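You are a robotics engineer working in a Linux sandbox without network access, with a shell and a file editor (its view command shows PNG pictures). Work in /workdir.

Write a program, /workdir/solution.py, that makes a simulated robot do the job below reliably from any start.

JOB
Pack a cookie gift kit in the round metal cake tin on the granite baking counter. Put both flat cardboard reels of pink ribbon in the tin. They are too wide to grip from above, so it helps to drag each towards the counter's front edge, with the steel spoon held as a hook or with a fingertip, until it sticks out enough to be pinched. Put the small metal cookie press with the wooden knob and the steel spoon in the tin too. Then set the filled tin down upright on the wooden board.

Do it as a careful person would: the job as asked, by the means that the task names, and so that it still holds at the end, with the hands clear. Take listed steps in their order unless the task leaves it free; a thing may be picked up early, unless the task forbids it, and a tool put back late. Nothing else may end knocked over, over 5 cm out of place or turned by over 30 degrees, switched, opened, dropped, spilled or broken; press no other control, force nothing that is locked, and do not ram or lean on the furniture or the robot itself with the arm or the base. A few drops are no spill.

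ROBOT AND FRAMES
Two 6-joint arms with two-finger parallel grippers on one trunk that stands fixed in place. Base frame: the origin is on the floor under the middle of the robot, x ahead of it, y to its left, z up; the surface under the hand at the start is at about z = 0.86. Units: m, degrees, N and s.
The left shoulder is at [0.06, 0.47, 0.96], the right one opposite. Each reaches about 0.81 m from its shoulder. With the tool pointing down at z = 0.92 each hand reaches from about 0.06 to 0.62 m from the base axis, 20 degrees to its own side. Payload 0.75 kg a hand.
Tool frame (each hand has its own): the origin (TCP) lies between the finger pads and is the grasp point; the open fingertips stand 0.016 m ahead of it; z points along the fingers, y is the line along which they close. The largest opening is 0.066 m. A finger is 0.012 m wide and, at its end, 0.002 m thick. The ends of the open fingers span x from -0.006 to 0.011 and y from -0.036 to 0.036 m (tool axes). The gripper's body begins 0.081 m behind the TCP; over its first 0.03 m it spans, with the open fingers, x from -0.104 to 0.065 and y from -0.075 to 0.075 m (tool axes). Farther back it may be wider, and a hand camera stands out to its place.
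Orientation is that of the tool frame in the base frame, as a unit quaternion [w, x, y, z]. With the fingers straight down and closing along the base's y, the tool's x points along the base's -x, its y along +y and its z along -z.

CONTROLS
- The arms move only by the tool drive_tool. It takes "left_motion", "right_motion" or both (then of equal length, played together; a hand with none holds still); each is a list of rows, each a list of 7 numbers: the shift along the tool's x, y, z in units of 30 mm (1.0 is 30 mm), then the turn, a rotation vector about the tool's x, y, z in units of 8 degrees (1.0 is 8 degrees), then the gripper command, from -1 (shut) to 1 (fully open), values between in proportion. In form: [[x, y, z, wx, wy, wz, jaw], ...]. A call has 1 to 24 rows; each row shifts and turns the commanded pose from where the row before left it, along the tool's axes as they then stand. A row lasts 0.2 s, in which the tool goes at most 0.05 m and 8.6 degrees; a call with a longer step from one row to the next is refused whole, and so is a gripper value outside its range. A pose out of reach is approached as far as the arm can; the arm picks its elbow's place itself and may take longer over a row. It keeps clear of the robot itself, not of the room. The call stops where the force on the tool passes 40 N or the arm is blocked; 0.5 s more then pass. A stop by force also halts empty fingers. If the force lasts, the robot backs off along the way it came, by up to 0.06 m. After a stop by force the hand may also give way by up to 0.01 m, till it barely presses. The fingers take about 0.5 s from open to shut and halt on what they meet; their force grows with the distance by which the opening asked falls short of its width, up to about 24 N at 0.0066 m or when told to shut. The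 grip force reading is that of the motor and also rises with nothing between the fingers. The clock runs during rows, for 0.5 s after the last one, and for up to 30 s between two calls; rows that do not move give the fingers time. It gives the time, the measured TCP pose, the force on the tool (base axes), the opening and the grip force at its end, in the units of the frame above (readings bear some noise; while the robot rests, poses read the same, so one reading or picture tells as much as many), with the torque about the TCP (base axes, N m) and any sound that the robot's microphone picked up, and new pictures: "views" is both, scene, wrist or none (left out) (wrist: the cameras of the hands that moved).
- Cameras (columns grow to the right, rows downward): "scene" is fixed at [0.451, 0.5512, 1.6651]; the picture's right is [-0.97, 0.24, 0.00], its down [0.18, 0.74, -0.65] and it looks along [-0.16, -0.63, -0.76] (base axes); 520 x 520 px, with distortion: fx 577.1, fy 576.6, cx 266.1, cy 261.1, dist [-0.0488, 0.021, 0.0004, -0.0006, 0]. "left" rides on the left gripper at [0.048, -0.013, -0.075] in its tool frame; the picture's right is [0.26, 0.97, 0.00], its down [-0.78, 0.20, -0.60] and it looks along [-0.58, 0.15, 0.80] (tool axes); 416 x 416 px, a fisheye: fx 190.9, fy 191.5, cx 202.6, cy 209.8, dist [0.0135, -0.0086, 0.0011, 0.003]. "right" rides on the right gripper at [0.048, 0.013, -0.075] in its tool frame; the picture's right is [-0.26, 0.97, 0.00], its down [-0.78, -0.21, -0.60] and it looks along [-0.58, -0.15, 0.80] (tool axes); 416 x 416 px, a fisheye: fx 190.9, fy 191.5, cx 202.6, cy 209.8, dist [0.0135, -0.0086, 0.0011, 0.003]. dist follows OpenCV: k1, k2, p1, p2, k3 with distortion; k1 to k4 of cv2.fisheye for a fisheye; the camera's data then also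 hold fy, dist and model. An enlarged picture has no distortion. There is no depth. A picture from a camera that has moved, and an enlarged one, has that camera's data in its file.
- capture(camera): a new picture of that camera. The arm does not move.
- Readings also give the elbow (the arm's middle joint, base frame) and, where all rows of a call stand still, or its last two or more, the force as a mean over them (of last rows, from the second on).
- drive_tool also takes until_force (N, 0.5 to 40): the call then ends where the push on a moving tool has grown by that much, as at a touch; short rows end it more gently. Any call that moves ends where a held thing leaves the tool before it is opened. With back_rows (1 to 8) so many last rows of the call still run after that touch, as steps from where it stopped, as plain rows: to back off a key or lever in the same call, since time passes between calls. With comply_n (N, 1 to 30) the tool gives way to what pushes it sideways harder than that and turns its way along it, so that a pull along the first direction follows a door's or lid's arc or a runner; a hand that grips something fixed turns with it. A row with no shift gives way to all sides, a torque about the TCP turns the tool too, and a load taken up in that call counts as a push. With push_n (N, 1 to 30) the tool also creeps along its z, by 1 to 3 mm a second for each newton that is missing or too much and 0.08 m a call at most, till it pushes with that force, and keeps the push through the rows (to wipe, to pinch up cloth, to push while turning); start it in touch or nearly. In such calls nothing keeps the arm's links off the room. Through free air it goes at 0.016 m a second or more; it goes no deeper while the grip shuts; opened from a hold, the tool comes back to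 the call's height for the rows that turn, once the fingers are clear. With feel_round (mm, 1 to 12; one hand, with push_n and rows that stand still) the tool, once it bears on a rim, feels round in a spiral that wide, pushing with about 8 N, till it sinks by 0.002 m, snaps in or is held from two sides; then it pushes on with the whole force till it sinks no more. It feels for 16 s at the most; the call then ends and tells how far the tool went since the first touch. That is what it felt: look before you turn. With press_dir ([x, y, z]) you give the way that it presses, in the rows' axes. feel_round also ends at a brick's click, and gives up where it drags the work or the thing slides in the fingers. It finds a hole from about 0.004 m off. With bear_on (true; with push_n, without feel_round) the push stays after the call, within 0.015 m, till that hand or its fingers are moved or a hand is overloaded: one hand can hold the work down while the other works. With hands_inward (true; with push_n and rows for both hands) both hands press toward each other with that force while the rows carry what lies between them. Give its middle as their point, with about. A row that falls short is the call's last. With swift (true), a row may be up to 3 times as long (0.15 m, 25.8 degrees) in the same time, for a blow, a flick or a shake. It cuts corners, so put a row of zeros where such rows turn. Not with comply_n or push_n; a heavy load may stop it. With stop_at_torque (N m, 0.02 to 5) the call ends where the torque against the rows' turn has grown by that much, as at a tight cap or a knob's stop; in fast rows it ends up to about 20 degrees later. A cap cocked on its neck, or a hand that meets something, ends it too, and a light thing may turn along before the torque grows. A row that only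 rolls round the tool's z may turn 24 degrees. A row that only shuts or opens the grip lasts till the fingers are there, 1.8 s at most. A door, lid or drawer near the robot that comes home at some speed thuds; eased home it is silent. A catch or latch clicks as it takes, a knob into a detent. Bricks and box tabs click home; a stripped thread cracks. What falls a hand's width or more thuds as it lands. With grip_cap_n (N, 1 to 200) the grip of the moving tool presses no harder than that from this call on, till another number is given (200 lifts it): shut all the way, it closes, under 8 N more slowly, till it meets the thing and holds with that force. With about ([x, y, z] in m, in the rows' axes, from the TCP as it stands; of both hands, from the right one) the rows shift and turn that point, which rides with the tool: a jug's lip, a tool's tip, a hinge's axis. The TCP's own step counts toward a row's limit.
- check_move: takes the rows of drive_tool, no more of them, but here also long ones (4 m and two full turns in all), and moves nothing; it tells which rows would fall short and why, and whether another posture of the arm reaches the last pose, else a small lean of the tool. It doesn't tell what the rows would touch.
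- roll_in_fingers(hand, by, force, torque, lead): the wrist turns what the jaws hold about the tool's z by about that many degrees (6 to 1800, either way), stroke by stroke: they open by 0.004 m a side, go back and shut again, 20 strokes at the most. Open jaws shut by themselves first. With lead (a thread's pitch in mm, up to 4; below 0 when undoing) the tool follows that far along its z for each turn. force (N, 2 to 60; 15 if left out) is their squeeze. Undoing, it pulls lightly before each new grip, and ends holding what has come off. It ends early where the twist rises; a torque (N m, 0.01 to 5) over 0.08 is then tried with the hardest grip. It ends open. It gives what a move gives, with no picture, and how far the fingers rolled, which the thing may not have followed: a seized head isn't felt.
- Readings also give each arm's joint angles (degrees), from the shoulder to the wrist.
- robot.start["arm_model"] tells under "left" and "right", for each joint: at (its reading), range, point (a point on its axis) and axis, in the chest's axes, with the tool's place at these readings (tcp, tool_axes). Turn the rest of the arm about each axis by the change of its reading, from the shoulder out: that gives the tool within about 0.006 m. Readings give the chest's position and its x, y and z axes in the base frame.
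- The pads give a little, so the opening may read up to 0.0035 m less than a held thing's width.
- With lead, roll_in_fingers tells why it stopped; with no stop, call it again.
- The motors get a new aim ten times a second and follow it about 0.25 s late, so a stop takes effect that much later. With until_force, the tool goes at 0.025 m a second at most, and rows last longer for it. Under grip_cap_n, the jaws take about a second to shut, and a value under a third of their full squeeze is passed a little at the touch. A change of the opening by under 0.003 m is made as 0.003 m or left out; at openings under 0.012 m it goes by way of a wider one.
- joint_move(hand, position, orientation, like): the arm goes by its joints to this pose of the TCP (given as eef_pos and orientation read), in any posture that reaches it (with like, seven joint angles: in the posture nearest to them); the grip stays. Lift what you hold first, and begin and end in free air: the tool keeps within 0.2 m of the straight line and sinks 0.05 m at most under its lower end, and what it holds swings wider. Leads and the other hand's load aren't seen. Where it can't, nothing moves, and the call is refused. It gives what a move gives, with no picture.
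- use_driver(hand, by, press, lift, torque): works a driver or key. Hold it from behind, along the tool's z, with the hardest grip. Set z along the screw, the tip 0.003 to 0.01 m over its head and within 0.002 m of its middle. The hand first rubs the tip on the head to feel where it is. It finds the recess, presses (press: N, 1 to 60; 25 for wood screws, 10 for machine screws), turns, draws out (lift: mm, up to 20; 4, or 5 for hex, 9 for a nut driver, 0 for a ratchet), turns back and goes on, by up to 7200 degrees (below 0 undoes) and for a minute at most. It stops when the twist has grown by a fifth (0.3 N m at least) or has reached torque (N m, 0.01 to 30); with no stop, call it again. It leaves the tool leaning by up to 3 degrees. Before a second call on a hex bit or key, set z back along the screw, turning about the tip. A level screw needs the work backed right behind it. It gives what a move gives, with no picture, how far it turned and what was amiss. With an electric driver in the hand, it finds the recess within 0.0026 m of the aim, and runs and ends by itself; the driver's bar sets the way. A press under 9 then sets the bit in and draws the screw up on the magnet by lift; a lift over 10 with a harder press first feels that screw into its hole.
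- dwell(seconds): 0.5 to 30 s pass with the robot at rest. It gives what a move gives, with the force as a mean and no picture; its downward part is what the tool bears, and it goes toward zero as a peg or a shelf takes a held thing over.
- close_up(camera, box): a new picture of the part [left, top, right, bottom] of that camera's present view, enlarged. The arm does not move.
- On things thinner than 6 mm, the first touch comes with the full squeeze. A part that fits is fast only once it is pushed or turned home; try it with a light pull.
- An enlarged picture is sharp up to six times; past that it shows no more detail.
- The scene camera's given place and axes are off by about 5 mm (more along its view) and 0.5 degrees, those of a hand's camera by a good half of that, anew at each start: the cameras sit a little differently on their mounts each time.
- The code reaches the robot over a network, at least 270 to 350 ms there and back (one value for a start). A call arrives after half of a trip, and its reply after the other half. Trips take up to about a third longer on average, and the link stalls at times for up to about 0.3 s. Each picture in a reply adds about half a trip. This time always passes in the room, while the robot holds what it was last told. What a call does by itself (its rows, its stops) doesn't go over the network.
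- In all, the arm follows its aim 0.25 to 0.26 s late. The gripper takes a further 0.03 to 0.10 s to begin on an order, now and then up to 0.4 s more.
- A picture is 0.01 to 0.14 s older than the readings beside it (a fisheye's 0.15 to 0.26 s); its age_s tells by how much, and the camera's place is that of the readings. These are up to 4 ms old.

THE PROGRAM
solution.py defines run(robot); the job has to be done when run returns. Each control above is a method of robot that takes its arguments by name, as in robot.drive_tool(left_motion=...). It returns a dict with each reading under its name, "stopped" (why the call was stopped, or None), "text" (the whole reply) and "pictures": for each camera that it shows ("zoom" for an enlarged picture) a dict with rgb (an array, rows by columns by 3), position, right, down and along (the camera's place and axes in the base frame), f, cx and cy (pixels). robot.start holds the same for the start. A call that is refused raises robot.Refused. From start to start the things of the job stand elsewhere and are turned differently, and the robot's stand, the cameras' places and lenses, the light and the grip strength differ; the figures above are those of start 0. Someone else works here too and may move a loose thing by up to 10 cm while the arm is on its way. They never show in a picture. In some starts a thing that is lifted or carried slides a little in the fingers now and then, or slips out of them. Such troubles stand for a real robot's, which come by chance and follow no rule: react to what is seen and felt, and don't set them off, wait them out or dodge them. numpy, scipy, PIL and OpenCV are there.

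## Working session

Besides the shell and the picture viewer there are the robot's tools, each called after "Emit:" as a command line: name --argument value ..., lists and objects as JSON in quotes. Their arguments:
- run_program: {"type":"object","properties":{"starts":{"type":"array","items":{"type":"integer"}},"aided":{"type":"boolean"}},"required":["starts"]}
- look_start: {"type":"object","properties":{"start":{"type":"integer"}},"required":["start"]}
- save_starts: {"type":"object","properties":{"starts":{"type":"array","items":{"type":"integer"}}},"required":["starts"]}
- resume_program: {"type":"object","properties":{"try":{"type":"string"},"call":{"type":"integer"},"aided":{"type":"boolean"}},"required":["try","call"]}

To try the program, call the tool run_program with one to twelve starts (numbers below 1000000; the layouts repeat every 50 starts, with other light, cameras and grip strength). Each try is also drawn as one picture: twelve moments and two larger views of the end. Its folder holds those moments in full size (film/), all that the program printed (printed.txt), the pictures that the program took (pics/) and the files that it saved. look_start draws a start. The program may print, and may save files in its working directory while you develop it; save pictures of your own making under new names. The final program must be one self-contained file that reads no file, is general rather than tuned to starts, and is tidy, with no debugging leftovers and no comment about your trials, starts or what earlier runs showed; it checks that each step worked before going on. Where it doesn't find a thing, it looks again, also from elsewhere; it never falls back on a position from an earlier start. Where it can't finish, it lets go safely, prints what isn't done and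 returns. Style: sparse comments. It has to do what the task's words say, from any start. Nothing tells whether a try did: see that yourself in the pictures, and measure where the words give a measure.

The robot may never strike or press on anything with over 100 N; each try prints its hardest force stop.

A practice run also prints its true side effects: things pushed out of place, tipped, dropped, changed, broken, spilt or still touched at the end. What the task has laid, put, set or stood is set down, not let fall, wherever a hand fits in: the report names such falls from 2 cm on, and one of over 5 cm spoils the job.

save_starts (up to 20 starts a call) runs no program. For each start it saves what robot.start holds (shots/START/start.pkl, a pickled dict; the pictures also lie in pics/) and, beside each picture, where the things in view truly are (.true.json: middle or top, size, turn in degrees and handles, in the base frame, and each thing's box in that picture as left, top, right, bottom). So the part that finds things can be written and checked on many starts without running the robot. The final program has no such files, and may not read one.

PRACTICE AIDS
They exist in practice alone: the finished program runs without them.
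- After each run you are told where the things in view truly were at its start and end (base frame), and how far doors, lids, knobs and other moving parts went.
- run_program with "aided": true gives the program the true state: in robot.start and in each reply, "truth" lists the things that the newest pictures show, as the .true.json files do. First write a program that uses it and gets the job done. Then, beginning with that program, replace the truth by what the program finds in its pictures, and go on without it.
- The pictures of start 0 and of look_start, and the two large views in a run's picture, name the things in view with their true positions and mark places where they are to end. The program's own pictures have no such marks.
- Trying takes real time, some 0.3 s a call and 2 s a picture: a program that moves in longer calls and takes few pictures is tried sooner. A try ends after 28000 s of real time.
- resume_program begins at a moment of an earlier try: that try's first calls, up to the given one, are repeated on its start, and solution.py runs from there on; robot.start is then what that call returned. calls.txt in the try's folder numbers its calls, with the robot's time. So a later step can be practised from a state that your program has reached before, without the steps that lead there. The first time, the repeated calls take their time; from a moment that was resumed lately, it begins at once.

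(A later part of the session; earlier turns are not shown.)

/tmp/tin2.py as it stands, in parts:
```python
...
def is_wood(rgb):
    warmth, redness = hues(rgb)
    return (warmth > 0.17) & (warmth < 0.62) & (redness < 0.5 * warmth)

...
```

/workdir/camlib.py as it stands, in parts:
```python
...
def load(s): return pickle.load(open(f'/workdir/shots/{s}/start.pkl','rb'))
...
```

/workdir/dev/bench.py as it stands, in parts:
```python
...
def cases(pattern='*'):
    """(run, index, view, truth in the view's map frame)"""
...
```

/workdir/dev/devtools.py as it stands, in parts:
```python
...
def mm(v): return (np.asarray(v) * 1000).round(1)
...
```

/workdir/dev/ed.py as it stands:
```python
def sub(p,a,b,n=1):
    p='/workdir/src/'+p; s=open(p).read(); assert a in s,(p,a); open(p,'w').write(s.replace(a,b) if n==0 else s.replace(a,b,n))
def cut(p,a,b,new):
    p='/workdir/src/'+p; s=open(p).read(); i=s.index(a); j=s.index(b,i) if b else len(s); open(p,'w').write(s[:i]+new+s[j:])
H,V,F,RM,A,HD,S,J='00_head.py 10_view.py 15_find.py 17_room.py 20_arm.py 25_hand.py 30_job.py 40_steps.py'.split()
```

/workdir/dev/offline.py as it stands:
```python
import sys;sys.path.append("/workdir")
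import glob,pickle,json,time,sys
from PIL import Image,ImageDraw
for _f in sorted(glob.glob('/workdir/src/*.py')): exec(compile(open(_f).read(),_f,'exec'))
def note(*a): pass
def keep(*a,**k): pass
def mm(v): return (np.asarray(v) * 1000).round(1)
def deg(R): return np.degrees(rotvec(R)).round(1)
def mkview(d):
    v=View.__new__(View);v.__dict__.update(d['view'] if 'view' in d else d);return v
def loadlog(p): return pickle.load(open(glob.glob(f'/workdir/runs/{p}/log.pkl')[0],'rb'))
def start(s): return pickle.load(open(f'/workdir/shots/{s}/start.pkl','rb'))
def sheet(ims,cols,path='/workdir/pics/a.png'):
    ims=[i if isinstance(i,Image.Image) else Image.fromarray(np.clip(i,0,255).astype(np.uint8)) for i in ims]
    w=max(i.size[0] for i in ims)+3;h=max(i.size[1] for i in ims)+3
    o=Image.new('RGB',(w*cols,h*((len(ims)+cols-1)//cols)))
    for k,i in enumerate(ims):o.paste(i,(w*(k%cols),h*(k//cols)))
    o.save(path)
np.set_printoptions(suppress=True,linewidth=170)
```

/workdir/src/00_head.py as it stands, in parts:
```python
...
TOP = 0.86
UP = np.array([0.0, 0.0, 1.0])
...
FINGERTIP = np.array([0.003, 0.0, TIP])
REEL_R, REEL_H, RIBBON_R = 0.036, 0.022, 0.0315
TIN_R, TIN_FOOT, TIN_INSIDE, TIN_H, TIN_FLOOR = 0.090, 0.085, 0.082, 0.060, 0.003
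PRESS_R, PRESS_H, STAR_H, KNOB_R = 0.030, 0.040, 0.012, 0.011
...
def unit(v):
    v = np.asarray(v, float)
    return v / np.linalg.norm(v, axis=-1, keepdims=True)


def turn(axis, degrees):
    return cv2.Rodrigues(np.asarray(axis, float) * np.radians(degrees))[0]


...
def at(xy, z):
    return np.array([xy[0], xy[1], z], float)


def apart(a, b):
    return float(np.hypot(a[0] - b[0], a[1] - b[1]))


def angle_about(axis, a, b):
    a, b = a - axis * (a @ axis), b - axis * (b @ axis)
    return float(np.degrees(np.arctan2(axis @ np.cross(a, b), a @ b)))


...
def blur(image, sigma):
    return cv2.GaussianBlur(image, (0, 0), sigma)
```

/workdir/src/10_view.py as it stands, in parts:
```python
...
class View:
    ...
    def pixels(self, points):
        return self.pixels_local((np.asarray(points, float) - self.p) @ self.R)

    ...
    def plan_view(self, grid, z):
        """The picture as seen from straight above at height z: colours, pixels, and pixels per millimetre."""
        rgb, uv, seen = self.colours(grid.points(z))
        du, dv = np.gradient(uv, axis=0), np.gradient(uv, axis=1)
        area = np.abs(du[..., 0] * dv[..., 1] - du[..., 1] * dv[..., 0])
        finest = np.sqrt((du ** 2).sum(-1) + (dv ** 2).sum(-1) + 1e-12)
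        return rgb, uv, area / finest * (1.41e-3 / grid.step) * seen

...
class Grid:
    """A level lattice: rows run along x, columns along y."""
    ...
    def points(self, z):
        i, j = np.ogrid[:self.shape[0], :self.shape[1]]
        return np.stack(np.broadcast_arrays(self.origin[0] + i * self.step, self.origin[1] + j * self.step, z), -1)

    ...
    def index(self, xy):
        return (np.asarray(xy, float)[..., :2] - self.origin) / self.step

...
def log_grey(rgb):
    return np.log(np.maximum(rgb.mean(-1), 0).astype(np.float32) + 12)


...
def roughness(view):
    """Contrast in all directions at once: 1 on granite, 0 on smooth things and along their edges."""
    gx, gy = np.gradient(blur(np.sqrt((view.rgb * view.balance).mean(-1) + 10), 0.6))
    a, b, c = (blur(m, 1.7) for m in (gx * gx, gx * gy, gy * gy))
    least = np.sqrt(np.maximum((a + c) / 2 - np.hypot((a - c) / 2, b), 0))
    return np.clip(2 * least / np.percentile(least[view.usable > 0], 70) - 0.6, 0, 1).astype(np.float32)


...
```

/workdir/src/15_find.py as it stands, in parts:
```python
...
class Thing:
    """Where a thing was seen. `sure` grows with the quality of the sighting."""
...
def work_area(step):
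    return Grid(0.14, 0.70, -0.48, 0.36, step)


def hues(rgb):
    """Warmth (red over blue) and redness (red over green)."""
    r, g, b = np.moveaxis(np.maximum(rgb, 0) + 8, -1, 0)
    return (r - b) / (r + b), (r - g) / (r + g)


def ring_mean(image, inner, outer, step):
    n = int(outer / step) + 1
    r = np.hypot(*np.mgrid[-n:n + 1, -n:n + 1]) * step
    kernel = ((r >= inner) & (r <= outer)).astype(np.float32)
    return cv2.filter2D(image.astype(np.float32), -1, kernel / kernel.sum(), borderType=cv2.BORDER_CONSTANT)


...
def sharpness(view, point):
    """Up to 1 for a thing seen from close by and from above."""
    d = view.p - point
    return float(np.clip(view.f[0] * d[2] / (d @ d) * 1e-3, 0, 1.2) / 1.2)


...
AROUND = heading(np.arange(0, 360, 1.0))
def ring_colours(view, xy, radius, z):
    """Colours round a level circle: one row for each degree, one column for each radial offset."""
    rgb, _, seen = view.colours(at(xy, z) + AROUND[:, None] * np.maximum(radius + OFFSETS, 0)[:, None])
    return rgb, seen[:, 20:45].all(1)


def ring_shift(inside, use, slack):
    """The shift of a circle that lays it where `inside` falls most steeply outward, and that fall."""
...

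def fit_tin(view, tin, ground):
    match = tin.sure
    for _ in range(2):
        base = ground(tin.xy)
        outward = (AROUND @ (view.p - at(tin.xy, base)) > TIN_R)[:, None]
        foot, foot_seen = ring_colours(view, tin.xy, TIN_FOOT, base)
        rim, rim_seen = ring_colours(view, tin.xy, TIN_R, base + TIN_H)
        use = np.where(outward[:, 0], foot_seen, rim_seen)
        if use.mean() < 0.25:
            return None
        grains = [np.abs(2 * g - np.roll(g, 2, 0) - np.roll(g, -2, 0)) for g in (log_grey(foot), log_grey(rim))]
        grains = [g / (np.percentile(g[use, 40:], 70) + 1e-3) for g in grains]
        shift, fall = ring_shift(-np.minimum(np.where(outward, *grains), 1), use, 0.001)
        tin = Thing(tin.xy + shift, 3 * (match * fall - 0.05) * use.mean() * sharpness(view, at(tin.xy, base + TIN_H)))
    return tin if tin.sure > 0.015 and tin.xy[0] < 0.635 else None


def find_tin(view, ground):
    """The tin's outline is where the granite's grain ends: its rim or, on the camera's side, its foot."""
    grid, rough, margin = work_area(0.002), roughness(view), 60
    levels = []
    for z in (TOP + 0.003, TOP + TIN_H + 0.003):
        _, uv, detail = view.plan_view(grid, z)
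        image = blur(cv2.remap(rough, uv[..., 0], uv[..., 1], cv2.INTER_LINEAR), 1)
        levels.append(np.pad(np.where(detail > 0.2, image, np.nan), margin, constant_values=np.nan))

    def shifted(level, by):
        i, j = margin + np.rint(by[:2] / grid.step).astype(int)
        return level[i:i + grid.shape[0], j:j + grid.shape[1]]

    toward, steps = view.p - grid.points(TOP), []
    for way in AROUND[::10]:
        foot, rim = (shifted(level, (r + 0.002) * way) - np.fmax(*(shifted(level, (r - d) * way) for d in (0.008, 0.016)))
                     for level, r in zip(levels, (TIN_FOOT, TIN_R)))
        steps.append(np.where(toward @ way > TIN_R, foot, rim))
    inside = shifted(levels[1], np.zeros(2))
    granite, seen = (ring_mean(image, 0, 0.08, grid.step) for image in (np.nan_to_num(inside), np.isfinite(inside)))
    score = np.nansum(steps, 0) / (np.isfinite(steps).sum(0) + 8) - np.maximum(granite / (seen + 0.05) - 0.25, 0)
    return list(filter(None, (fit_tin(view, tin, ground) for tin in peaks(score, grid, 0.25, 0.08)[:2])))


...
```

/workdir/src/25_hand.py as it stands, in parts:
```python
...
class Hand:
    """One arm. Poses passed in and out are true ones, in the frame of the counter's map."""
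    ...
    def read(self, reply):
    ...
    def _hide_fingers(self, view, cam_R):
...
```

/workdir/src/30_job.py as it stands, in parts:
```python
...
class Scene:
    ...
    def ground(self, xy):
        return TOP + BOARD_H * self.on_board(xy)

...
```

View /workdir/pics/a.png

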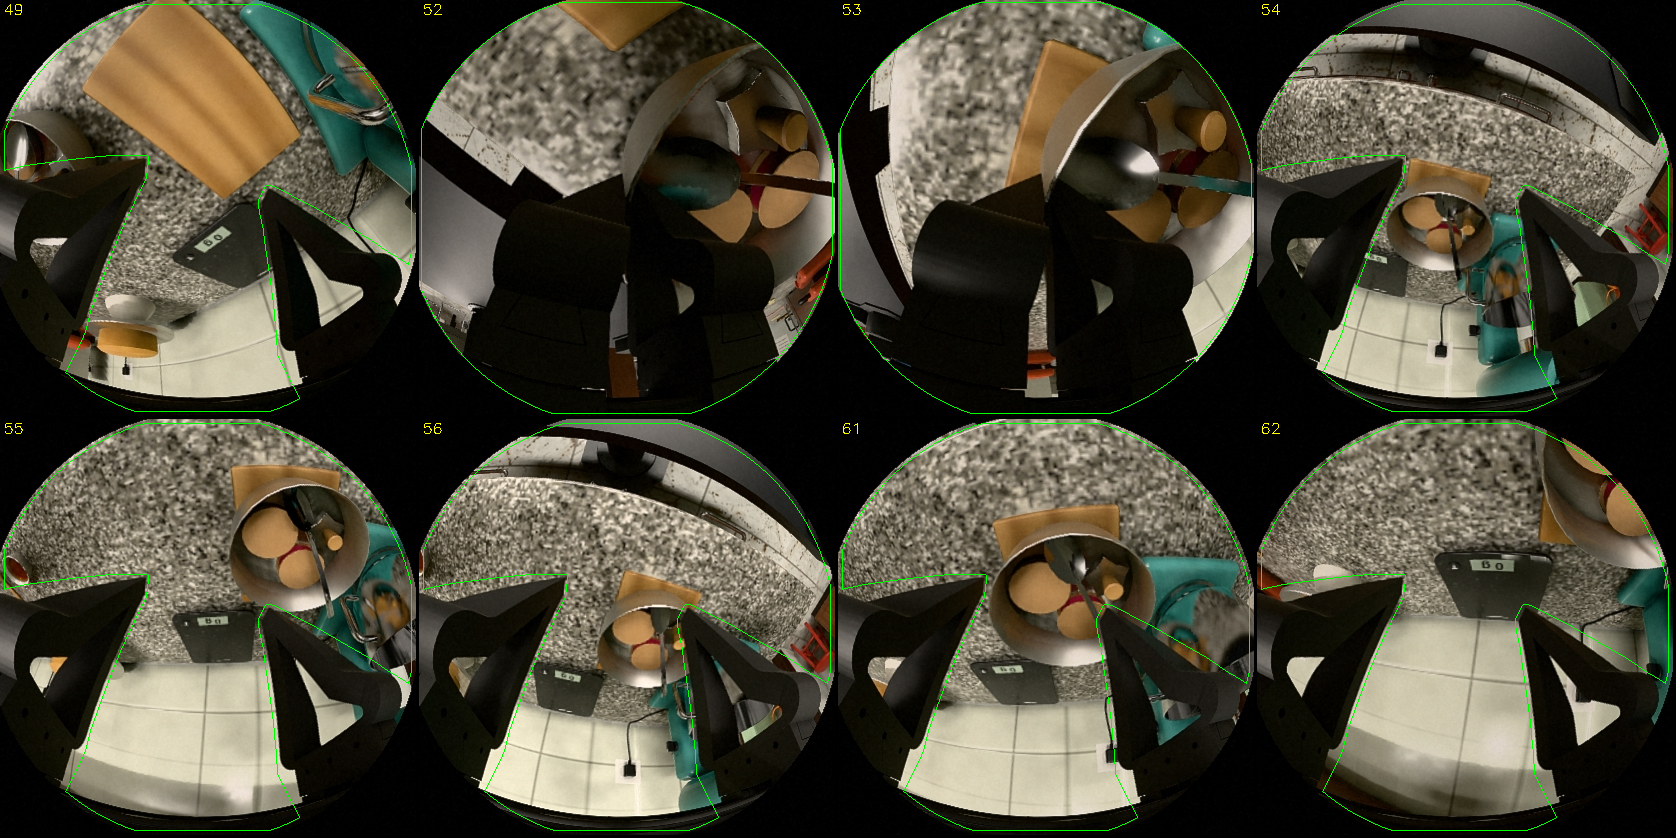

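```bash
cd /workdir && cat /tmp/bt.py; cat > /tmp/e.py <<'E'
exec(open('/workdir/dev/ed.py').read())
sub(F,'''def ring_mean(''','''def is_wood(rgb):
    warmth, redness = hues(rgb)
    return (warmth > 0.17) & (warmth < 0.62) & (redness < 0.5 * warmth)


def woodiness(rgb):
    return (is_wood(rgb) * np.clip((rgb[..., 1] - rgb[..., 2] - 15) / 20, 0, 1)).astype(np.float32)


def behind_tin(view, points, foot):
    """Which points are hidden by a tin whose foot has this middle."""
    hidden = np.zeros(points.shape[:-1], bool)
    for z in foot[2] + np.linspace(0, TIN_H, 5):
        sight = view.p + (points - view.p) * (view.p[2] - z) / (view.p[2] - points[..., 2:])
        hidden |= np.linalg.norm((sight - foot)[..., :2], axis=-1) < TIN_R + 0.004
    return hidden


def ring_mean(''')
sub(F,'''        shift, fall = ring_shift(-np.minimum(np.where(outward, *grains), 1), use, 0.001)
''','''        outside = np.clip(np.where(outward, *grains), woodiness(np.where(outward[..., None], foot, rim)), 1)
        shift, fall = ring_shift(-outside, use, 0.001)
''')
sub(F,'''"""The tin's outline is where the granite's grain ends: its rim or, on the camera's side, its foot."""
    grid, rough, margin = work_area(0.002), roughness(view), 60
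    levels = []
    for z in (TOP + 0.003, TOP + TIN_H + 0.003):
        _, uv, detail = view.plan_view(grid, z)
        image = blur(cv2.remap(rough, uv[..., 0], uv[..., 1], cv2.INTER_LINEAR), 1)
        levels.append(np.pad(np.where(detail > 0.2, image, np.nan), margin, constant_values=np.nan))
''','''"""The tin's outline is where granite or wood ends: its rim or, on the camera's side, its foot."""
    grid, rough, margin = work_area(0.002), roughness(view), 60
    levels = []
    for z in (TOP + 0.004, TOP + TIN_H + 0.004):
        rgb, uv, detail = view.plan_view(grid, z)
        grain = cv2.remap(rough, uv[..., 0], uv[..., 1], cv2.INTER_LINEAR)
        image = blur(np.maximum(grain, woodiness(rgb)), 1)
        levels.append(np.pad(np.where(detail > 0.2, image, np.nan), margin, constant_values=np.nan))
''')
sub(F,'''    inside = shifted(levels[1], np.zeros(2))
    granite, seen = (ring_mean(image, 0, 0.08, grid.step) for image in (np.nan_to_num(inside), np.isfinite(inside)))
''','''    granite, seen = (ring_mean(image * (detail > 0.2), 0, 0.08, grid.step) for image in (grain, 1))
''')
E
cp -r src /tmp/src_before; python3 /tmp/e.py
```

```text
exec(open('/workdir/dev/bench.py').read())
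if len(sys.argv)>1: exec(open(sys.argv[1]).read())
rows=[];t0=time.time()
for run,k,v,T in cases():
    tin=T.get('tin',[None])[0]
    if tin and (tin['tilt']>1 or tin['z']>0.905): continue
    ground=(lambda xy: TOP+0.012*(tin is not None and tin['z']>0.896 and apart(xy,tin['xy'])<0.05))
    f=find_tin(v,ground)
    vis=visible(v,tin['xy'],TIN_R,TOP+TIN_H) if tin else 0
    good=[t for t in f if tin and apart(t.xy,tin['xy'])<0.012]
    bad=[t for t in f if t not in good]
    rows.append((run,k,vis,sharpness(v,at(tin['xy'],0.92)) if tin else 0,good[0].sure if good else 0,(good[0].xy-tin['xy']) if good else np.zeros(2),max([t.sure for t in bad],default=0)))
print(len(rows),'views',round((time.time()-t0)/len(rows),2),'s')
pickle.dump(rows,open('/tmp/bt.pkl','wb'))
for lo,hi in ((0.2,0.4),(0.4,0.6),(0.6,0.8),(0.8,1.01)):
    r=[x for x in rows if lo<=x[2]<hi and x[3]>0.3]
    g=[x for x in r if x[4]>0]
    e=[np.linalg.norm(x[5]-np.median([y[5] for y in rows if y[0]==x[0] and y[4]>0],0))*1000 for x in g]
    print(lo,len(g),'/',len(r),'sure',np.percentile([x[4] for x in g],[5,25,50,95]).round(2) if g else '', 'err',np.percentile(e,[50,90,100]).round(1) if g else '')
print('missed',[(x[0][:3]+x[0][9:],x[1],round(x[2],2)) for x in rows if x[2]>0.5 and x[3]>0.3 and x[4]==0][:25])
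print('false',[(x[0][:3]+x[0][9:],x[1],round(x[6],3)) for x in sorted(rows,key=lambda x:-x[6])[:12]])
```

```bash
cd /workdir && cat >> /tmp/bt.py <<'E'
print('board',[(x[0][:3]+x[0][9:],x[1],round(x[2],2),round(x[4],2),mm(x[5]).tolist()) for x in rows if x[7] and x[2]>0.3])
E
sed -i 's/default=0)))$/default=0),bool(tin and tin["z"]>0.896)))/' /tmp/bt.py; time python3 /tmp/bt.py
```

```text
509 views 0.13 s
0.2 23 / 29 sure [0.03 0.07 0.09 0.14] err [0.7 1.5 5. ]
0.4 65 / 73 sure [0.04 0.08 0.11 0.2 ] err [0.9 1.7 2.7]
0.6 89 / 92 sure [0.06 0.1  0.14 0.35] err [0.6 1.3 3.8]
0.8 79 / 81 sure [0.08 0.17 0.23 0.44] err [0.5 1.6 2.9]
missed [('0101', 28, np.float64(0.51)), ('0102', 15, np.float64(0.57)), ('0103', 41, np.float64(0.53)), ('0110', 54, np.float64(1.0)), ('0110', 55, np.float64(1.0)), ('0111', 21, np.float64(0.57)), ('0111', 22, np.float64(0.61)), ('0112', 15, np.float64(0.67)), ('0112', 16, np.float64(0.57)), ('0112', 21, np.float64(0.64)), ('0112', 22, np.float64(0.53))]
false [('0061', 3, 0), ('0061', 4, 0), ('0061', 5, 0), ('0061', 6, 0), ('0061', 8, 0), ('0061', 10, 0), ('0061', 11, 0), ('0061', 12, 0), ('0061', 14, 0), ('00613', 3, 0), ('00613', 4, 0), ('00613', 5, 0)]
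board [('0110', 54, np.float64(1.0), 0, [0.0, 0.0]), ('0110', 55, np.float64(1.0), 0, [0.0, 0.0]), ('0110', 56, np.float64(0.72), 0.05, [3.5, 0.7]), ('0110', 59, np.float64(0.31), 0.03, [4.5, 2.4]), ('0110', 60, np.float64(0.46), 0, [0.0, 0.0]), ('0110', 61, np.float64(0.86), 0.04, [2.6, 0.2]), ('0110', 62, np.float64(0.36), 0.1, [2.1, -0.1]), ('0110', 63, np.float64(0.65), 0, [0.0, 0.0]), ('0110', 64, np.float64(0.36), 0.03, [4.6, 1.4]), ('0110', 65, np.float64(0.44), 0, [0.0, 0.0]), ('0111', 49, np.float64(0.92), 0.11, [0.2, 3.9]), ('0113', 45, np.float64(0.74), 0.13, [2.9, 0.5]), ('0113', 46, np.float64(0.92), 0.06, [1.9, 0.7]), ('0113', 48, np.float64(0.33), 0, [0.0, 0.0]), ('0113', 49, np.float64(0.54), 0.06, [3.0, -0.0]), ('0113', 52, np.float64(0.71), 0.08, [2.8, 1.9]), ('0113', 53, np.float64(0.47), 0.07, [2.7, 0.2])]
real	1m4.695s
user	1m30.774s
sys	0m2.083s
```

```bash
cd /workdir && cat > /tmp/v1.py <<'E'
def woodiness(rgb):
    return np.clip((np.ptp(rgb, axis=-1) - 40) / 30, 0, 1).astype(np.float32)
E
sed -i 's/in cases():/in cases(os.environ.get("P","*")):/' /tmp/bt.py; sed -i 's/round(x\[2\],2)/float(round(x[2],2))/g' /tmp/bt.py; python3 /tmp/bt.py /tmp/v1.py; cat > /tmp/p.py <<'E'
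exec(open('/workdir/dev/bench.py').read())
exec(open('/tmp/v1.py').read())
ims=[]
for run,k,v,T in cases('011_start[03]'):
    if (run[-1],k) in (('0',54),('0',55),('0',61),('3',46)):
        rough=roughness(v); w=woodiness(v.rgb*v.balance)
        ims+=[v.rgb*v.balance,np.dstack([rough,w,0*w])*255]
sheet(ims,4)
E
python3 /tmp/p.py
```

```text
509 views 0.1 s
0.2 23 / 29 sure [0.03 0.06 0.08 0.14] err [0.7 2.1 3.9]
0.4 64 / 73 sure [0.05 0.08 0.12 0.2 ] err [0.9 2.  3.5]
0.6 88 / 92 sure [0.06 0.11 0.17 0.38] err [0.7 1.3 3.9]
0.8 81 / 81 sure [0.08 0.15 0.28 0.49] err [0.5 1.8 3.9]
missed [('0101', 27, 0.56), ('0101', 28, 0.51), ('0102', 15, 0.57), ('0103', 41, 0.53), ('0111', 15, 0.64), ('0111', 21, 0.57), ('0111', 22, 0.61), ('0112', 15, 0.67), ('0112', 16, 0.57), ('0112', 21, 0.64), ('0112', 22, 0.53)]
false [('0061', 3, 0), ('0061', 4, 0), ('0061', 5, 0), ('0061', 6, 0), ('0061', 8, 0), ('0061', 10, 0), ('0061', 11, 0), ('0061', 12, 0), ('0061', 14, 0), ('00613', 3, 0), ('00613', 4, 0), ('00613', 5, 0)]
board [('0110', 54, 1.0, 0.04, [3.5, 0.3]), ('0110', 55, 1.0, 0.1, [2.9, 1.5]), ('0110', 56, 0.72, 0.09, [3.0, 0.7]), ('0110', 59, 0.31, 0.04, [3.4, 1.5]), ('0110', 60, 0.46, 0, [0.0, 0.0]), ('0110', 61, 0.86, 0.09, [2.4, 1.0]), ('0110', 62, 0.36, 0.12, [2.1, -0.1]), ('0110', 63, 0.65, 0.02, [2.4, 0.9]), ('0110', 64, 0.36, 0.04, [3.8, 0.9]), ('0110', 65, 0.44, 0, [0.0, 0.0]), ('0111', 49, 0.92, 0.15, [0.2, 4.0]), ('0113', 45, 0.74, 0.21, [3.3, 1.1]), ('0113', 46, 0.92, 0.09, [2.1, 0.9]), ('0113', 48, 0.33, 0, [0.0, 0.0]), ('0113', 49, 0.54, 0.07, [4.6, 1.3]), ('0113', 52, 0.71, 0.09, [2.7, 2.6]), ('0113', 53, 0.47, 0.07, [3.1, 0.6])]
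```

View /workdir/pics/a.png

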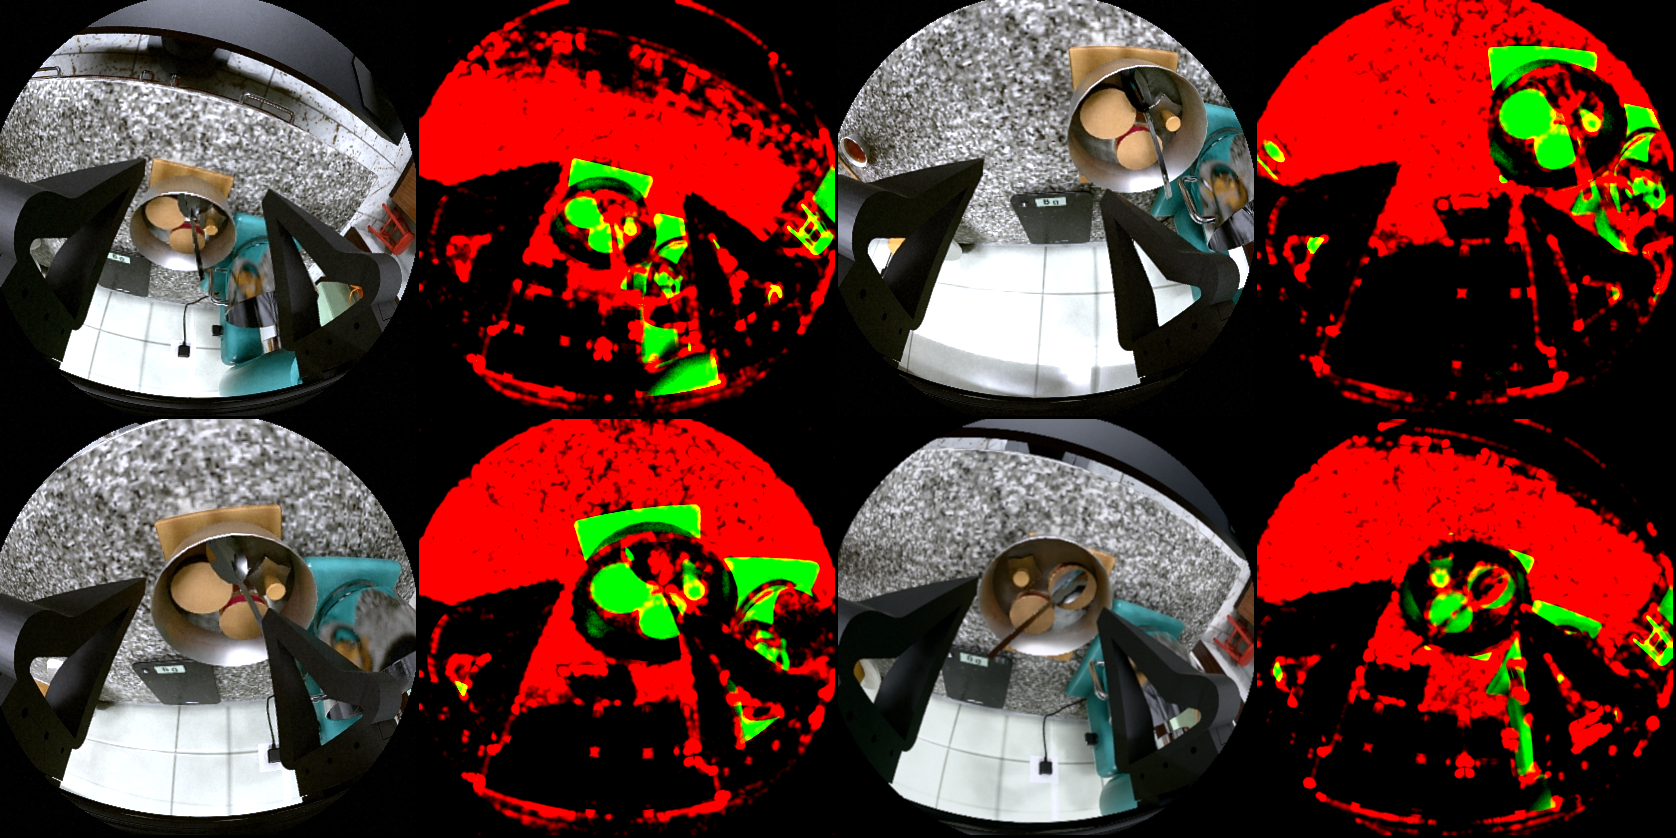

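```bash
cd /workdir && cat > /tmp/p.py <<'E'
exec(open('/workdir/dev/bench.py').read())
L=loadlog('011_start0')
seen={}
for d in L:
    for t in d.get('truth') or []:
        seen.setdefault(t['name'],t)
for n,t in seen.items():
    if 'mixer' in n or 'scale' in n or 'spoon' in n or 'tin' in n: print({k:v for k,v in t.items() if k not in('box','camera')})
ims=[]
g=Grid(0.35,0.70,0.10,0.36,0.0008)
for z in (0.872,0.885,0.90,0.93):
  for k in (42,31):
    v=mkview(L[k]); im=v.plan_view(g,z)[0].clip(0,255).astype(np.uint8).copy()
    c=g.index([0.496,0.153]); cv2.circle(im,(int(c[1]),int(c[0])),int(0.09/g.step),(0,255,0),1)
    for y in (0.2,0.25,0.3): cv2.line(im,(int((y-0.1)/g.step),0),(int((y-0.1)/g.step),500),(255,255,0),1)
    cv2.putText(im,f'{k} z{z}',(3,14),0,0.5,(255,0,0)); ims.append(im)
sheet(ims[0::2]+ims[1::2],4)
E
python3 /tmp/p.py; grep "^carry\|^goals" runs/011_start3/notes.txt | cut -c1-120
```

```text
{'name': 'round cake tin', 'centre': [0.516, -0.17, 0.89], 'size': [0.171, 0.18, 0.06], 'yaw': -97.0, 'tilt': 0, 'foot_top_z': [0.86, 0.92]}
{'name': 'table spoon', 'centre': [0.35, 0.07, 0.863], 'size': [0.19, 0.04, 0.006], 'yaw': -180.0, 'tilt': 1, 'foot_top_z': [0.858, 0.867]}
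{'name': 'stand mixer bowl', 'centre': [0.54, 0.331, 0.954], 'size': [0.21, 0.18, 0.135], 'yaw': -90.0, 'tilt': 0, 'foot_top_z': [0.886, 1.021]}
{'name': 'stand mixer whisk', 'centre': [0.54, 0.35, 0.947], 'moves': 'turns', 'axis': [0.0, 0.0, 1.0], 'pivot': [0.54, 0.35, 1.06], 'now': 0.0, 'shut_open': [0.0, 360.0]}
{'name': 'stand mixer tilt head', 'centre': [0.597, 0.35, 1.15], 'handles': [[0.449, 0.35, 1.16]], 'moves': 'turns', 'axis': [0.0, 1.0, 0.0], 'pivot': [0.7, 0.35, 1.1], 'now': -0.0, 'shut_open': [0.0, 55.0]}
{'name': 'stand mixer', 'centre': [0.587, 0.35, 0.977], 'size': [0.19, 0.275, 0.235], 'yaw': -90.0, 'tilt': 0, 'foot_top_z': [0.86, 1.095]}
{'name': 'stand mixer speed dial', 'centre': [0.69, 0.294, 1.01], 'handles': [[0.69, 0.288, 1.01]], 'moves': 'turns', 'axis': [0.0, 1.0, 0.0], 'pivot': [0.69, 0.304, 1.01], 'now': 0.0, 'shut_open': [0.0, 120.0]}
{'name': 'kitchen scale tare button', 'centre': [0.654, -0.025, 0.879], 'handles': [[0.654, -0.025, 0.881]], 'moves': 'slides', 'axis': [0.0, 0.0, -1.0], 'now': -0.0, 'shut_open': [0.0, 0.002]}
{'name': 'kitchen scale', 'centre': [0.74, 0.03, 0.869], 'size': [0.17, 0.22, 0.018], 'yaw': -90.0, 'tilt': 0, 'foot_top_z': [0.86, 0.878]}
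{'name': 'stand mixer cord', 'centre': [0.83, 0.281, 0.895], 'corners': [[0.725, 0.35, 0.9], [0.885, 0.245, 0.906], [0.886, 0.247, 0.928], [0.725, 0.35, 0.9]], 'top_z': 1.0}
goals [[0.41, 0.11], [0.43, 0.11], [0.42, 0.11]] [np.float64(6.7), np.float64(5.3), np.float64(5.3), np.float64(-1.3), n
carry right (-143.80203758265924, 90, 0) [ 0.33 -0.07] 0
goals [[0.409, 0.11], [0.419, 0.11], [0.429, 0.11]] [np.float64(6.4), np.float64(5.4), np.float64(5.0), np.float64(-1.6)
carry left (116.54231496765075, 90, 0) [0.409 0.11 ] 60
```

View /workdir/pics/a.png

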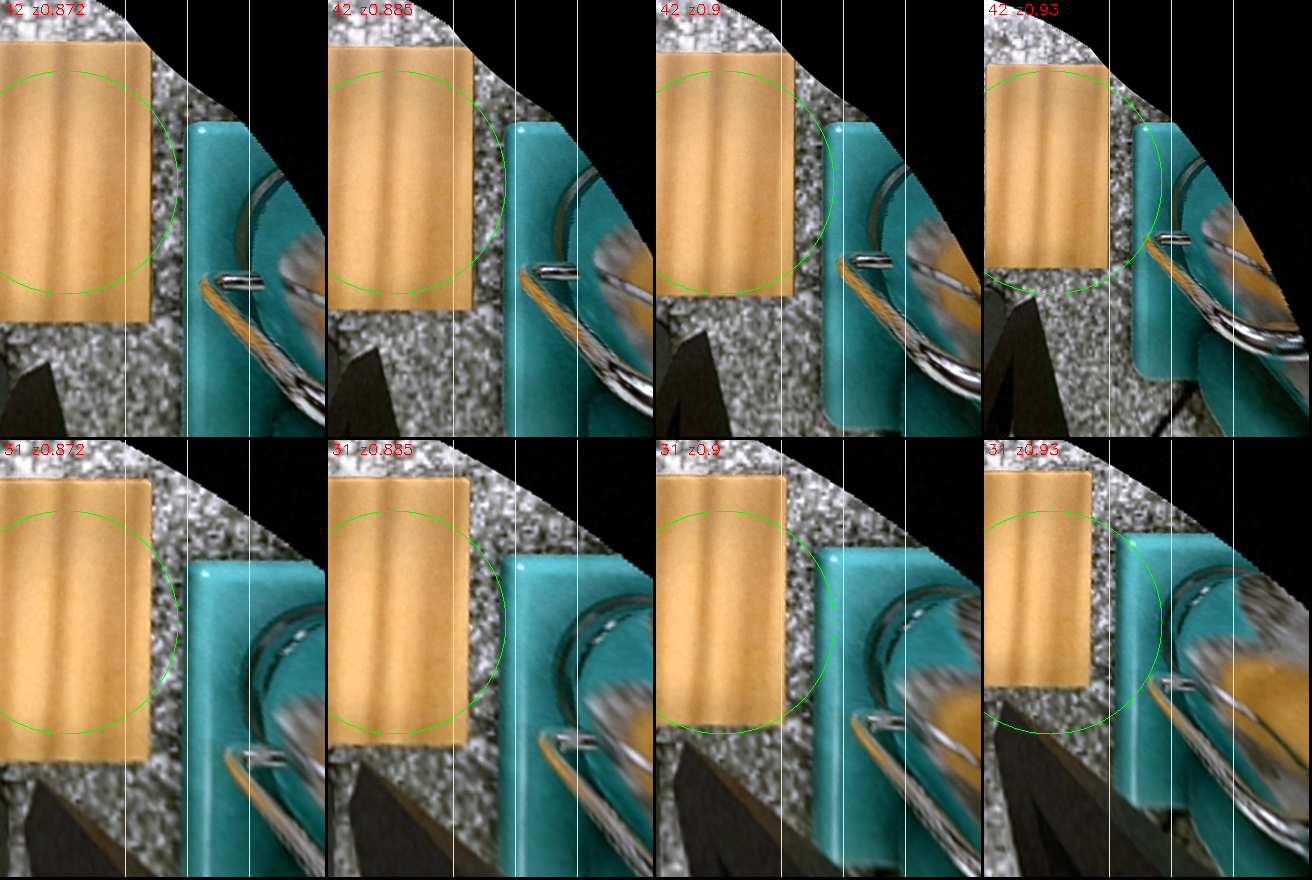

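```bash
cd /workdir && cat > /tmp/e.py <<'E'
exec(open('/workdir/dev/ed.py').read())
cut(F,"def woodiness(","def behind_tin",'''def vividness(rgb):
    return np.clip((np.ptp(rgb, axis=-1) - 40) / 30, 0, 1).astype(np.float32)


''')
cut(F,"def fit_tin(","    grid, rough, margin",'''def round_tin(view, foot):
    """Along the outline of a tin whose foot has this middle: how much it looks like anything but the tin."""
    outward = AROUND @ (view.p - foot) > TIN_R
    low, low_seen = ring_colours(view, foot, TIN_FOOT, foot[2])
    rim, rim_seen = ring_colours(view, foot, TIN_R, foot[2] + TIN_H)
    use = np.where(outward, low_seen, rim_seen)
    looks = []
    for rgb in (low, rim):
        grey = log_grey(rgb)
        grain = np.abs(2 * grey - np.roll(grey, 2, 0) - np.roll(grey, -2, 0))
        typical = np.percentile(grain[use, 40:], 70) if use.any() else 1
        looks.append(np.clip(grain / (typical + 1e-3), vividness(rgb), 1))
    return np.where(outward[:, None], *looks), use


def fit_tin(view, tin, ground):
    match = tin.sure
    for _ in range(2):
        foot = at(tin.xy, ground(tin.xy))
        outside, use = round_tin(view, foot)
        if use.mean() < 0.25:
            return None
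        shift, fall = ring_shift(-outside, use, 0.001)
        tin = Thing(tin.xy + shift, 3 * (match * fall - 0.05) * use.mean() * sharpness(view, foot + TIN_H * UP))
    return tin if tin.sure > 0.015 and tin.xy[0] < 0.635 else None


def find_tin_swing(view, grip, foot):
    """By how many degrees a tin that is held by its wall has swung round the fingers, or None if it is not there."""
    def step(angle):
        outside, use = round_tin(view, grip + turn(UP, angle) @ (foot - grip))
        return (outside[use, 33:40] - outside[use, 24:31]).mean(1).sum() / (use.sum() + 10)

    swing = max(np.arange(-16, 16.1, 1), key=step)
    note("swing", swing, round(step(swing), 2))  #DEV
    return swing if step(swing) > 0.15 else None


def find_tin(view, ground):
    """The tin's outline is where grain and colour end: its rim or, on the camera's side, its foot."""
''')
sub(F,"woodiness(rgb)), 1)","vividness(rgb)), 1)")
E
python3 /tmp/e.py; cat > /tmp/p.py <<'E'
exec(open('/workdir/dev/bench.py').read())
def note(*a): print(*a,end=' | ')
ims=[]
for run in ('011_start0','011_start1','011_start3'):
    L=loadlog(run); s,o=pickle.load(open(f'/workdir/runs/{run}/frame.pkl','rb'))
    for k,d in enumerate(L):
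        if d['tag']!='glance': continue
        v=mkview(d); p,R=d['pose']; v.p,v.R=p+R@d['cam'][0],R@d['cam'][1]; v.balance=[mkview(e).balance for e in L[:k] if e['tag']=='look' and e['hand']==d['hand']][-1]
        h=Hand.__new__(Hand); h.width=0.001; h.load=None; h.cam_p=d['cam'][0]; h._hide_fingers(v,d['cam'][1])
        t=[x for x in d['truth'] if 'tin' in x['name'].split()][0]; z=s*(t['centre'][0]+1j*t['centre'][1])+o; true=np.array([z.real,z.imag])
        tip=p+R@FINGERTIP; inward=unit(at(R[:,1],0)); inward*=np.sign(inward[:2]@(true-tip[:2]))
        foot=tip+0.087*inward+UP*(-0.026+0.002)
        sw=find_tin_swing(v,tip,foot)
        print(run,k,'true',round(angle_about(UP,inward,at(true-tip[:2],0)),1),'dist',mm(apart(true,tip)),'dz',mm(t['centre'][2]-0.03-foot[2]),t['tilt'])
        im=v.rgb.copy(); f=tip+turn(UP,sw or 0)@(foot-tip)
        for r,zz in ((TIN_FOOT,0),(TIN_R,TIN_H)):
            for u in v.pixels(f+r*AROUND[::3]+zz*UP): cv2.circle(im,(int(u[0]),int(u[1])),1,(0,255,0),-1)
        ims.append(im)
sheet(ims[::2][:8],4)
E
python3 /tmp/p.py
```

```text
swing -7.0 0.22 | 011_start0 45 true -6.7 dist 84.8 dz 4.6 2
swing -8.0 0.17 | 011_start0 46 true -7.8 dist 84.1 dz 4.5 1
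swing 8.0 0.15 | 011_start0 47 true -8.1 dist 85.0 dz -2.2 3
swing 12.0 0.29 | 011_start0 52 true 7.9 dist 81.0 dz 5.1 3
swing 10.0 0.37 | 011_start0 53 true 9.7 dist 77.7 dz 5.1 3
swing -7.0 0.13 | 011_start1 29 true -10.4 dist 80.7 dz -0.3 1
swing -14.0 0.17 | 011_start1 30 true -11.0 dist 81.0 dz 0.0 1
swing 3.0 0.34 | 011_start1 46 true 1.9 dist 85.9 dz 4.8 4
swing 3.0 0.36 | 011_start1 47 true 0.2 dist 84.1 dz 4.8 4
swing 6.0 0.3 | 011_start1 48 true 2.3 dist 85.2 dz -1.0 0
swing 7.0 0.07 | 011_start3 36 true 2.2 dist 83.3 dz 3.8 3
swing 0.0 0.09 | 011_start3 37 true 0.9 dist 82.8 dz 4.0 3
swing 7.0 0.15 | 011_start3 38 true 1.8 dist 82.9 dz -2.1 1
swing 11.0 0.12 | 011_start3 43 true -12.9 dist 82.8 dz -4.8 1
swing -8.0 0.26 | 011_start3 44 true -12.9 dist 80.2 dz -4.1 1
```

View /workdir/pics/a.png

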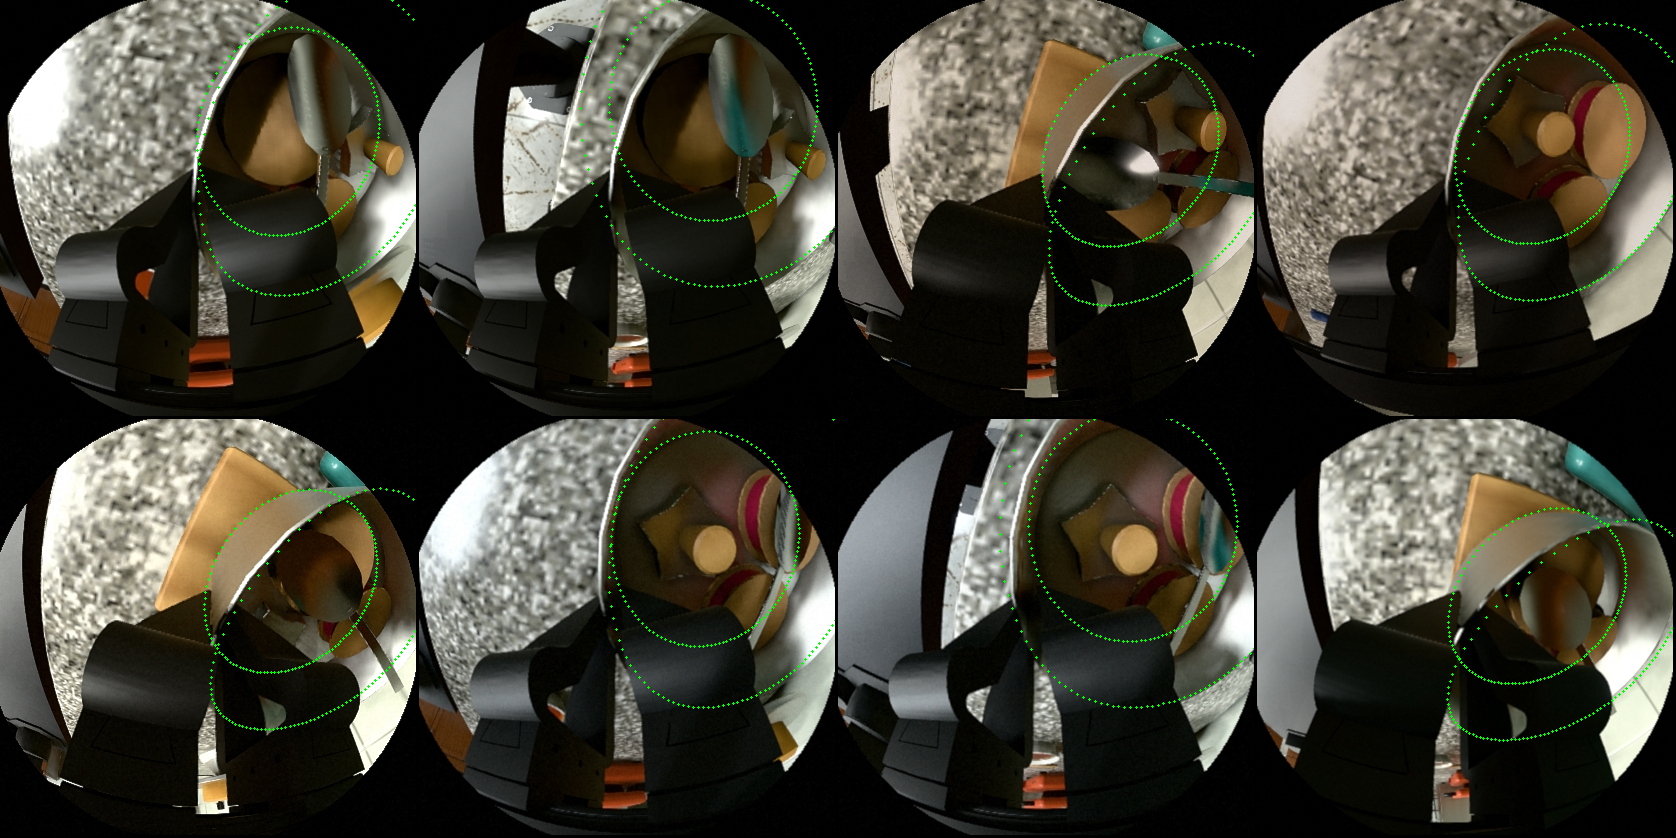

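```bash
cd /workdir && cat > /tmp/p.py <<'E'
exec(open('/workdir/dev/bench.py').read())
def find_swing(view, grip, outward, discs):
    tan = blur(vividness(view.rgb*view.balance) * is_wood(view.rgb*view.balance), 1)
    tan = blur((is_wood(view.rgb*view.balance)*np.clip(((view.rgb*view.balance)[...,1]-(view.rgb*view.balance)[...,2])/45,0,1)).astype(np.float32),0.7)
    ring=AROUND[::10]
    inner=np.vstack([c+(r-0.002)*ring for c,r in discs])-grip; outer=np.vstack([c+(r+0.002)*ring for c,r in discs])-grip
    def score(a):
        R=turn(UP,a[0])@turn(np.cross(UP,outward),a[1])
        vals=[];ok=1
        for P in (inner,outer):
            uv=view.pixels(grip+P@R.T).astype(np.float32)[None]
            vals.append(cv2.remap(tan,uv[...,0],uv[...,1],cv2.INTER_LINEAR)); ok=ok*cv2.remap(view.usable,uv[...,0],uv[...,1],cv2.INTER_NEAREST)
        return ((vals[0]-vals[1])*ok).mean()
    best=max(itertools.product(np.arange(-16,16.1,1),np.arange(-8,8.1,1)),key=score)
    return best,score(best),R
ims=[]
for run in ('011_start0','011_start1','011_start3'):
    L=loadlog(run); s,o=pickle.load(open(f'/workdir/runs/{run}/frame.pkl','rb'))
    def M(t): z=s*(t['centre'][0]+1j*t['centre'][1])+o; return np.array([z.real,z.imag,t['centre'][2]])
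    for k,d in enumerate(L):
        if d['tag']!='glance' or L[k-1]['tag']=='glance': continue
        v=mkview(d); p,R=d['pose']; v.p,v.R=p+R@d['cam'][0],R@d['cam'][1]; v.balance=mkview(L[k-1]).balance
        h=Hand.__new__(Hand); h.width=0.001; h.load=None; h.cam_p=d['cam'][0]; h._hide_fingers(v,d['cam'][1])
        t=[x for x in d['truth'] if 'tin' in x['name'].split()][0]; true=M(t)
        tip=p+R@FINGERTIP
        before=L[k-2]['truth']; tin0=M([x for x in before if 'tin' in x['name'].split()][0])
        lift=tip[2]-0.886
        discs=[(M(x)+UP*(lift+(0.011 if 'reel' in x['name'] else 0.02)),REEL_R if 'reel' in x['name'] else KNOB_R) for x in before if 'reel' in x['name'] or 'press' in x['name']]
        outward=unit(at(tip-tin0,0)); t0=time.time()
        best,sc,_=find_swing(v,tip,outward,discs)
        est=tip+turn(UP,best[0])@(tin0-tip)
        print(run,k,best,round(sc,2),'true',round(angle_about(UP,tin0-tip,true-tip),1),'err',mm(est-true)[:2],'none',mm(tin0-true)[:2],t['tilt'],round(time.time()-t0,2))
        im=v.rgb.copy(); Rr=turn(UP,best[0])@turn(np.cross(UP,outward),best[1])
        for c,r in discs:
            for u in v.pixels(tip+(c+r*AROUND[::10]-tip)@Rr.T): cv2.circle(im,(int(u[0]),int(u[1])),1,(0,255,0),-1)
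        ims.append(im)
sheet(ims,3)
E
python3 /tmp/p.py
```

```text
011_start0 45 (np.float64(-14.0), np.float64(2.0)) 0.26 true -8.8 err [ 5.9 -6. ] none [-4.  12.9] 2 0.08
011_start0 52 (np.float64(13.0), np.float64(3.0)) 0.25 true 8.6 err [8.5 0.1] none [ -6.9 -12. ] 3 0.07
011_start1 29 (np.float64(-11.0), np.float64(0.0)) 0.39 true -11.6 err [2.2 2.5] none [-7.8 15. ] 1 0.07
011_start1 46 (np.float64(6.0), np.float64(4.0)) 0.2 true 3.1 err [4.8 1.2] none [-2. -5.] 4 0.07
011_start3 36 (np.float64(0.0), np.float64(2.0)) 0.23 true 0.7 err [3. 1.] none [3. 1.] 3 0.07
011_start3 43 (np.float64(-16.0), np.float64(-2.0)) 0.12 true -12.1 err [-5. -4.] none [17.7  3.3] 1 0.07
```

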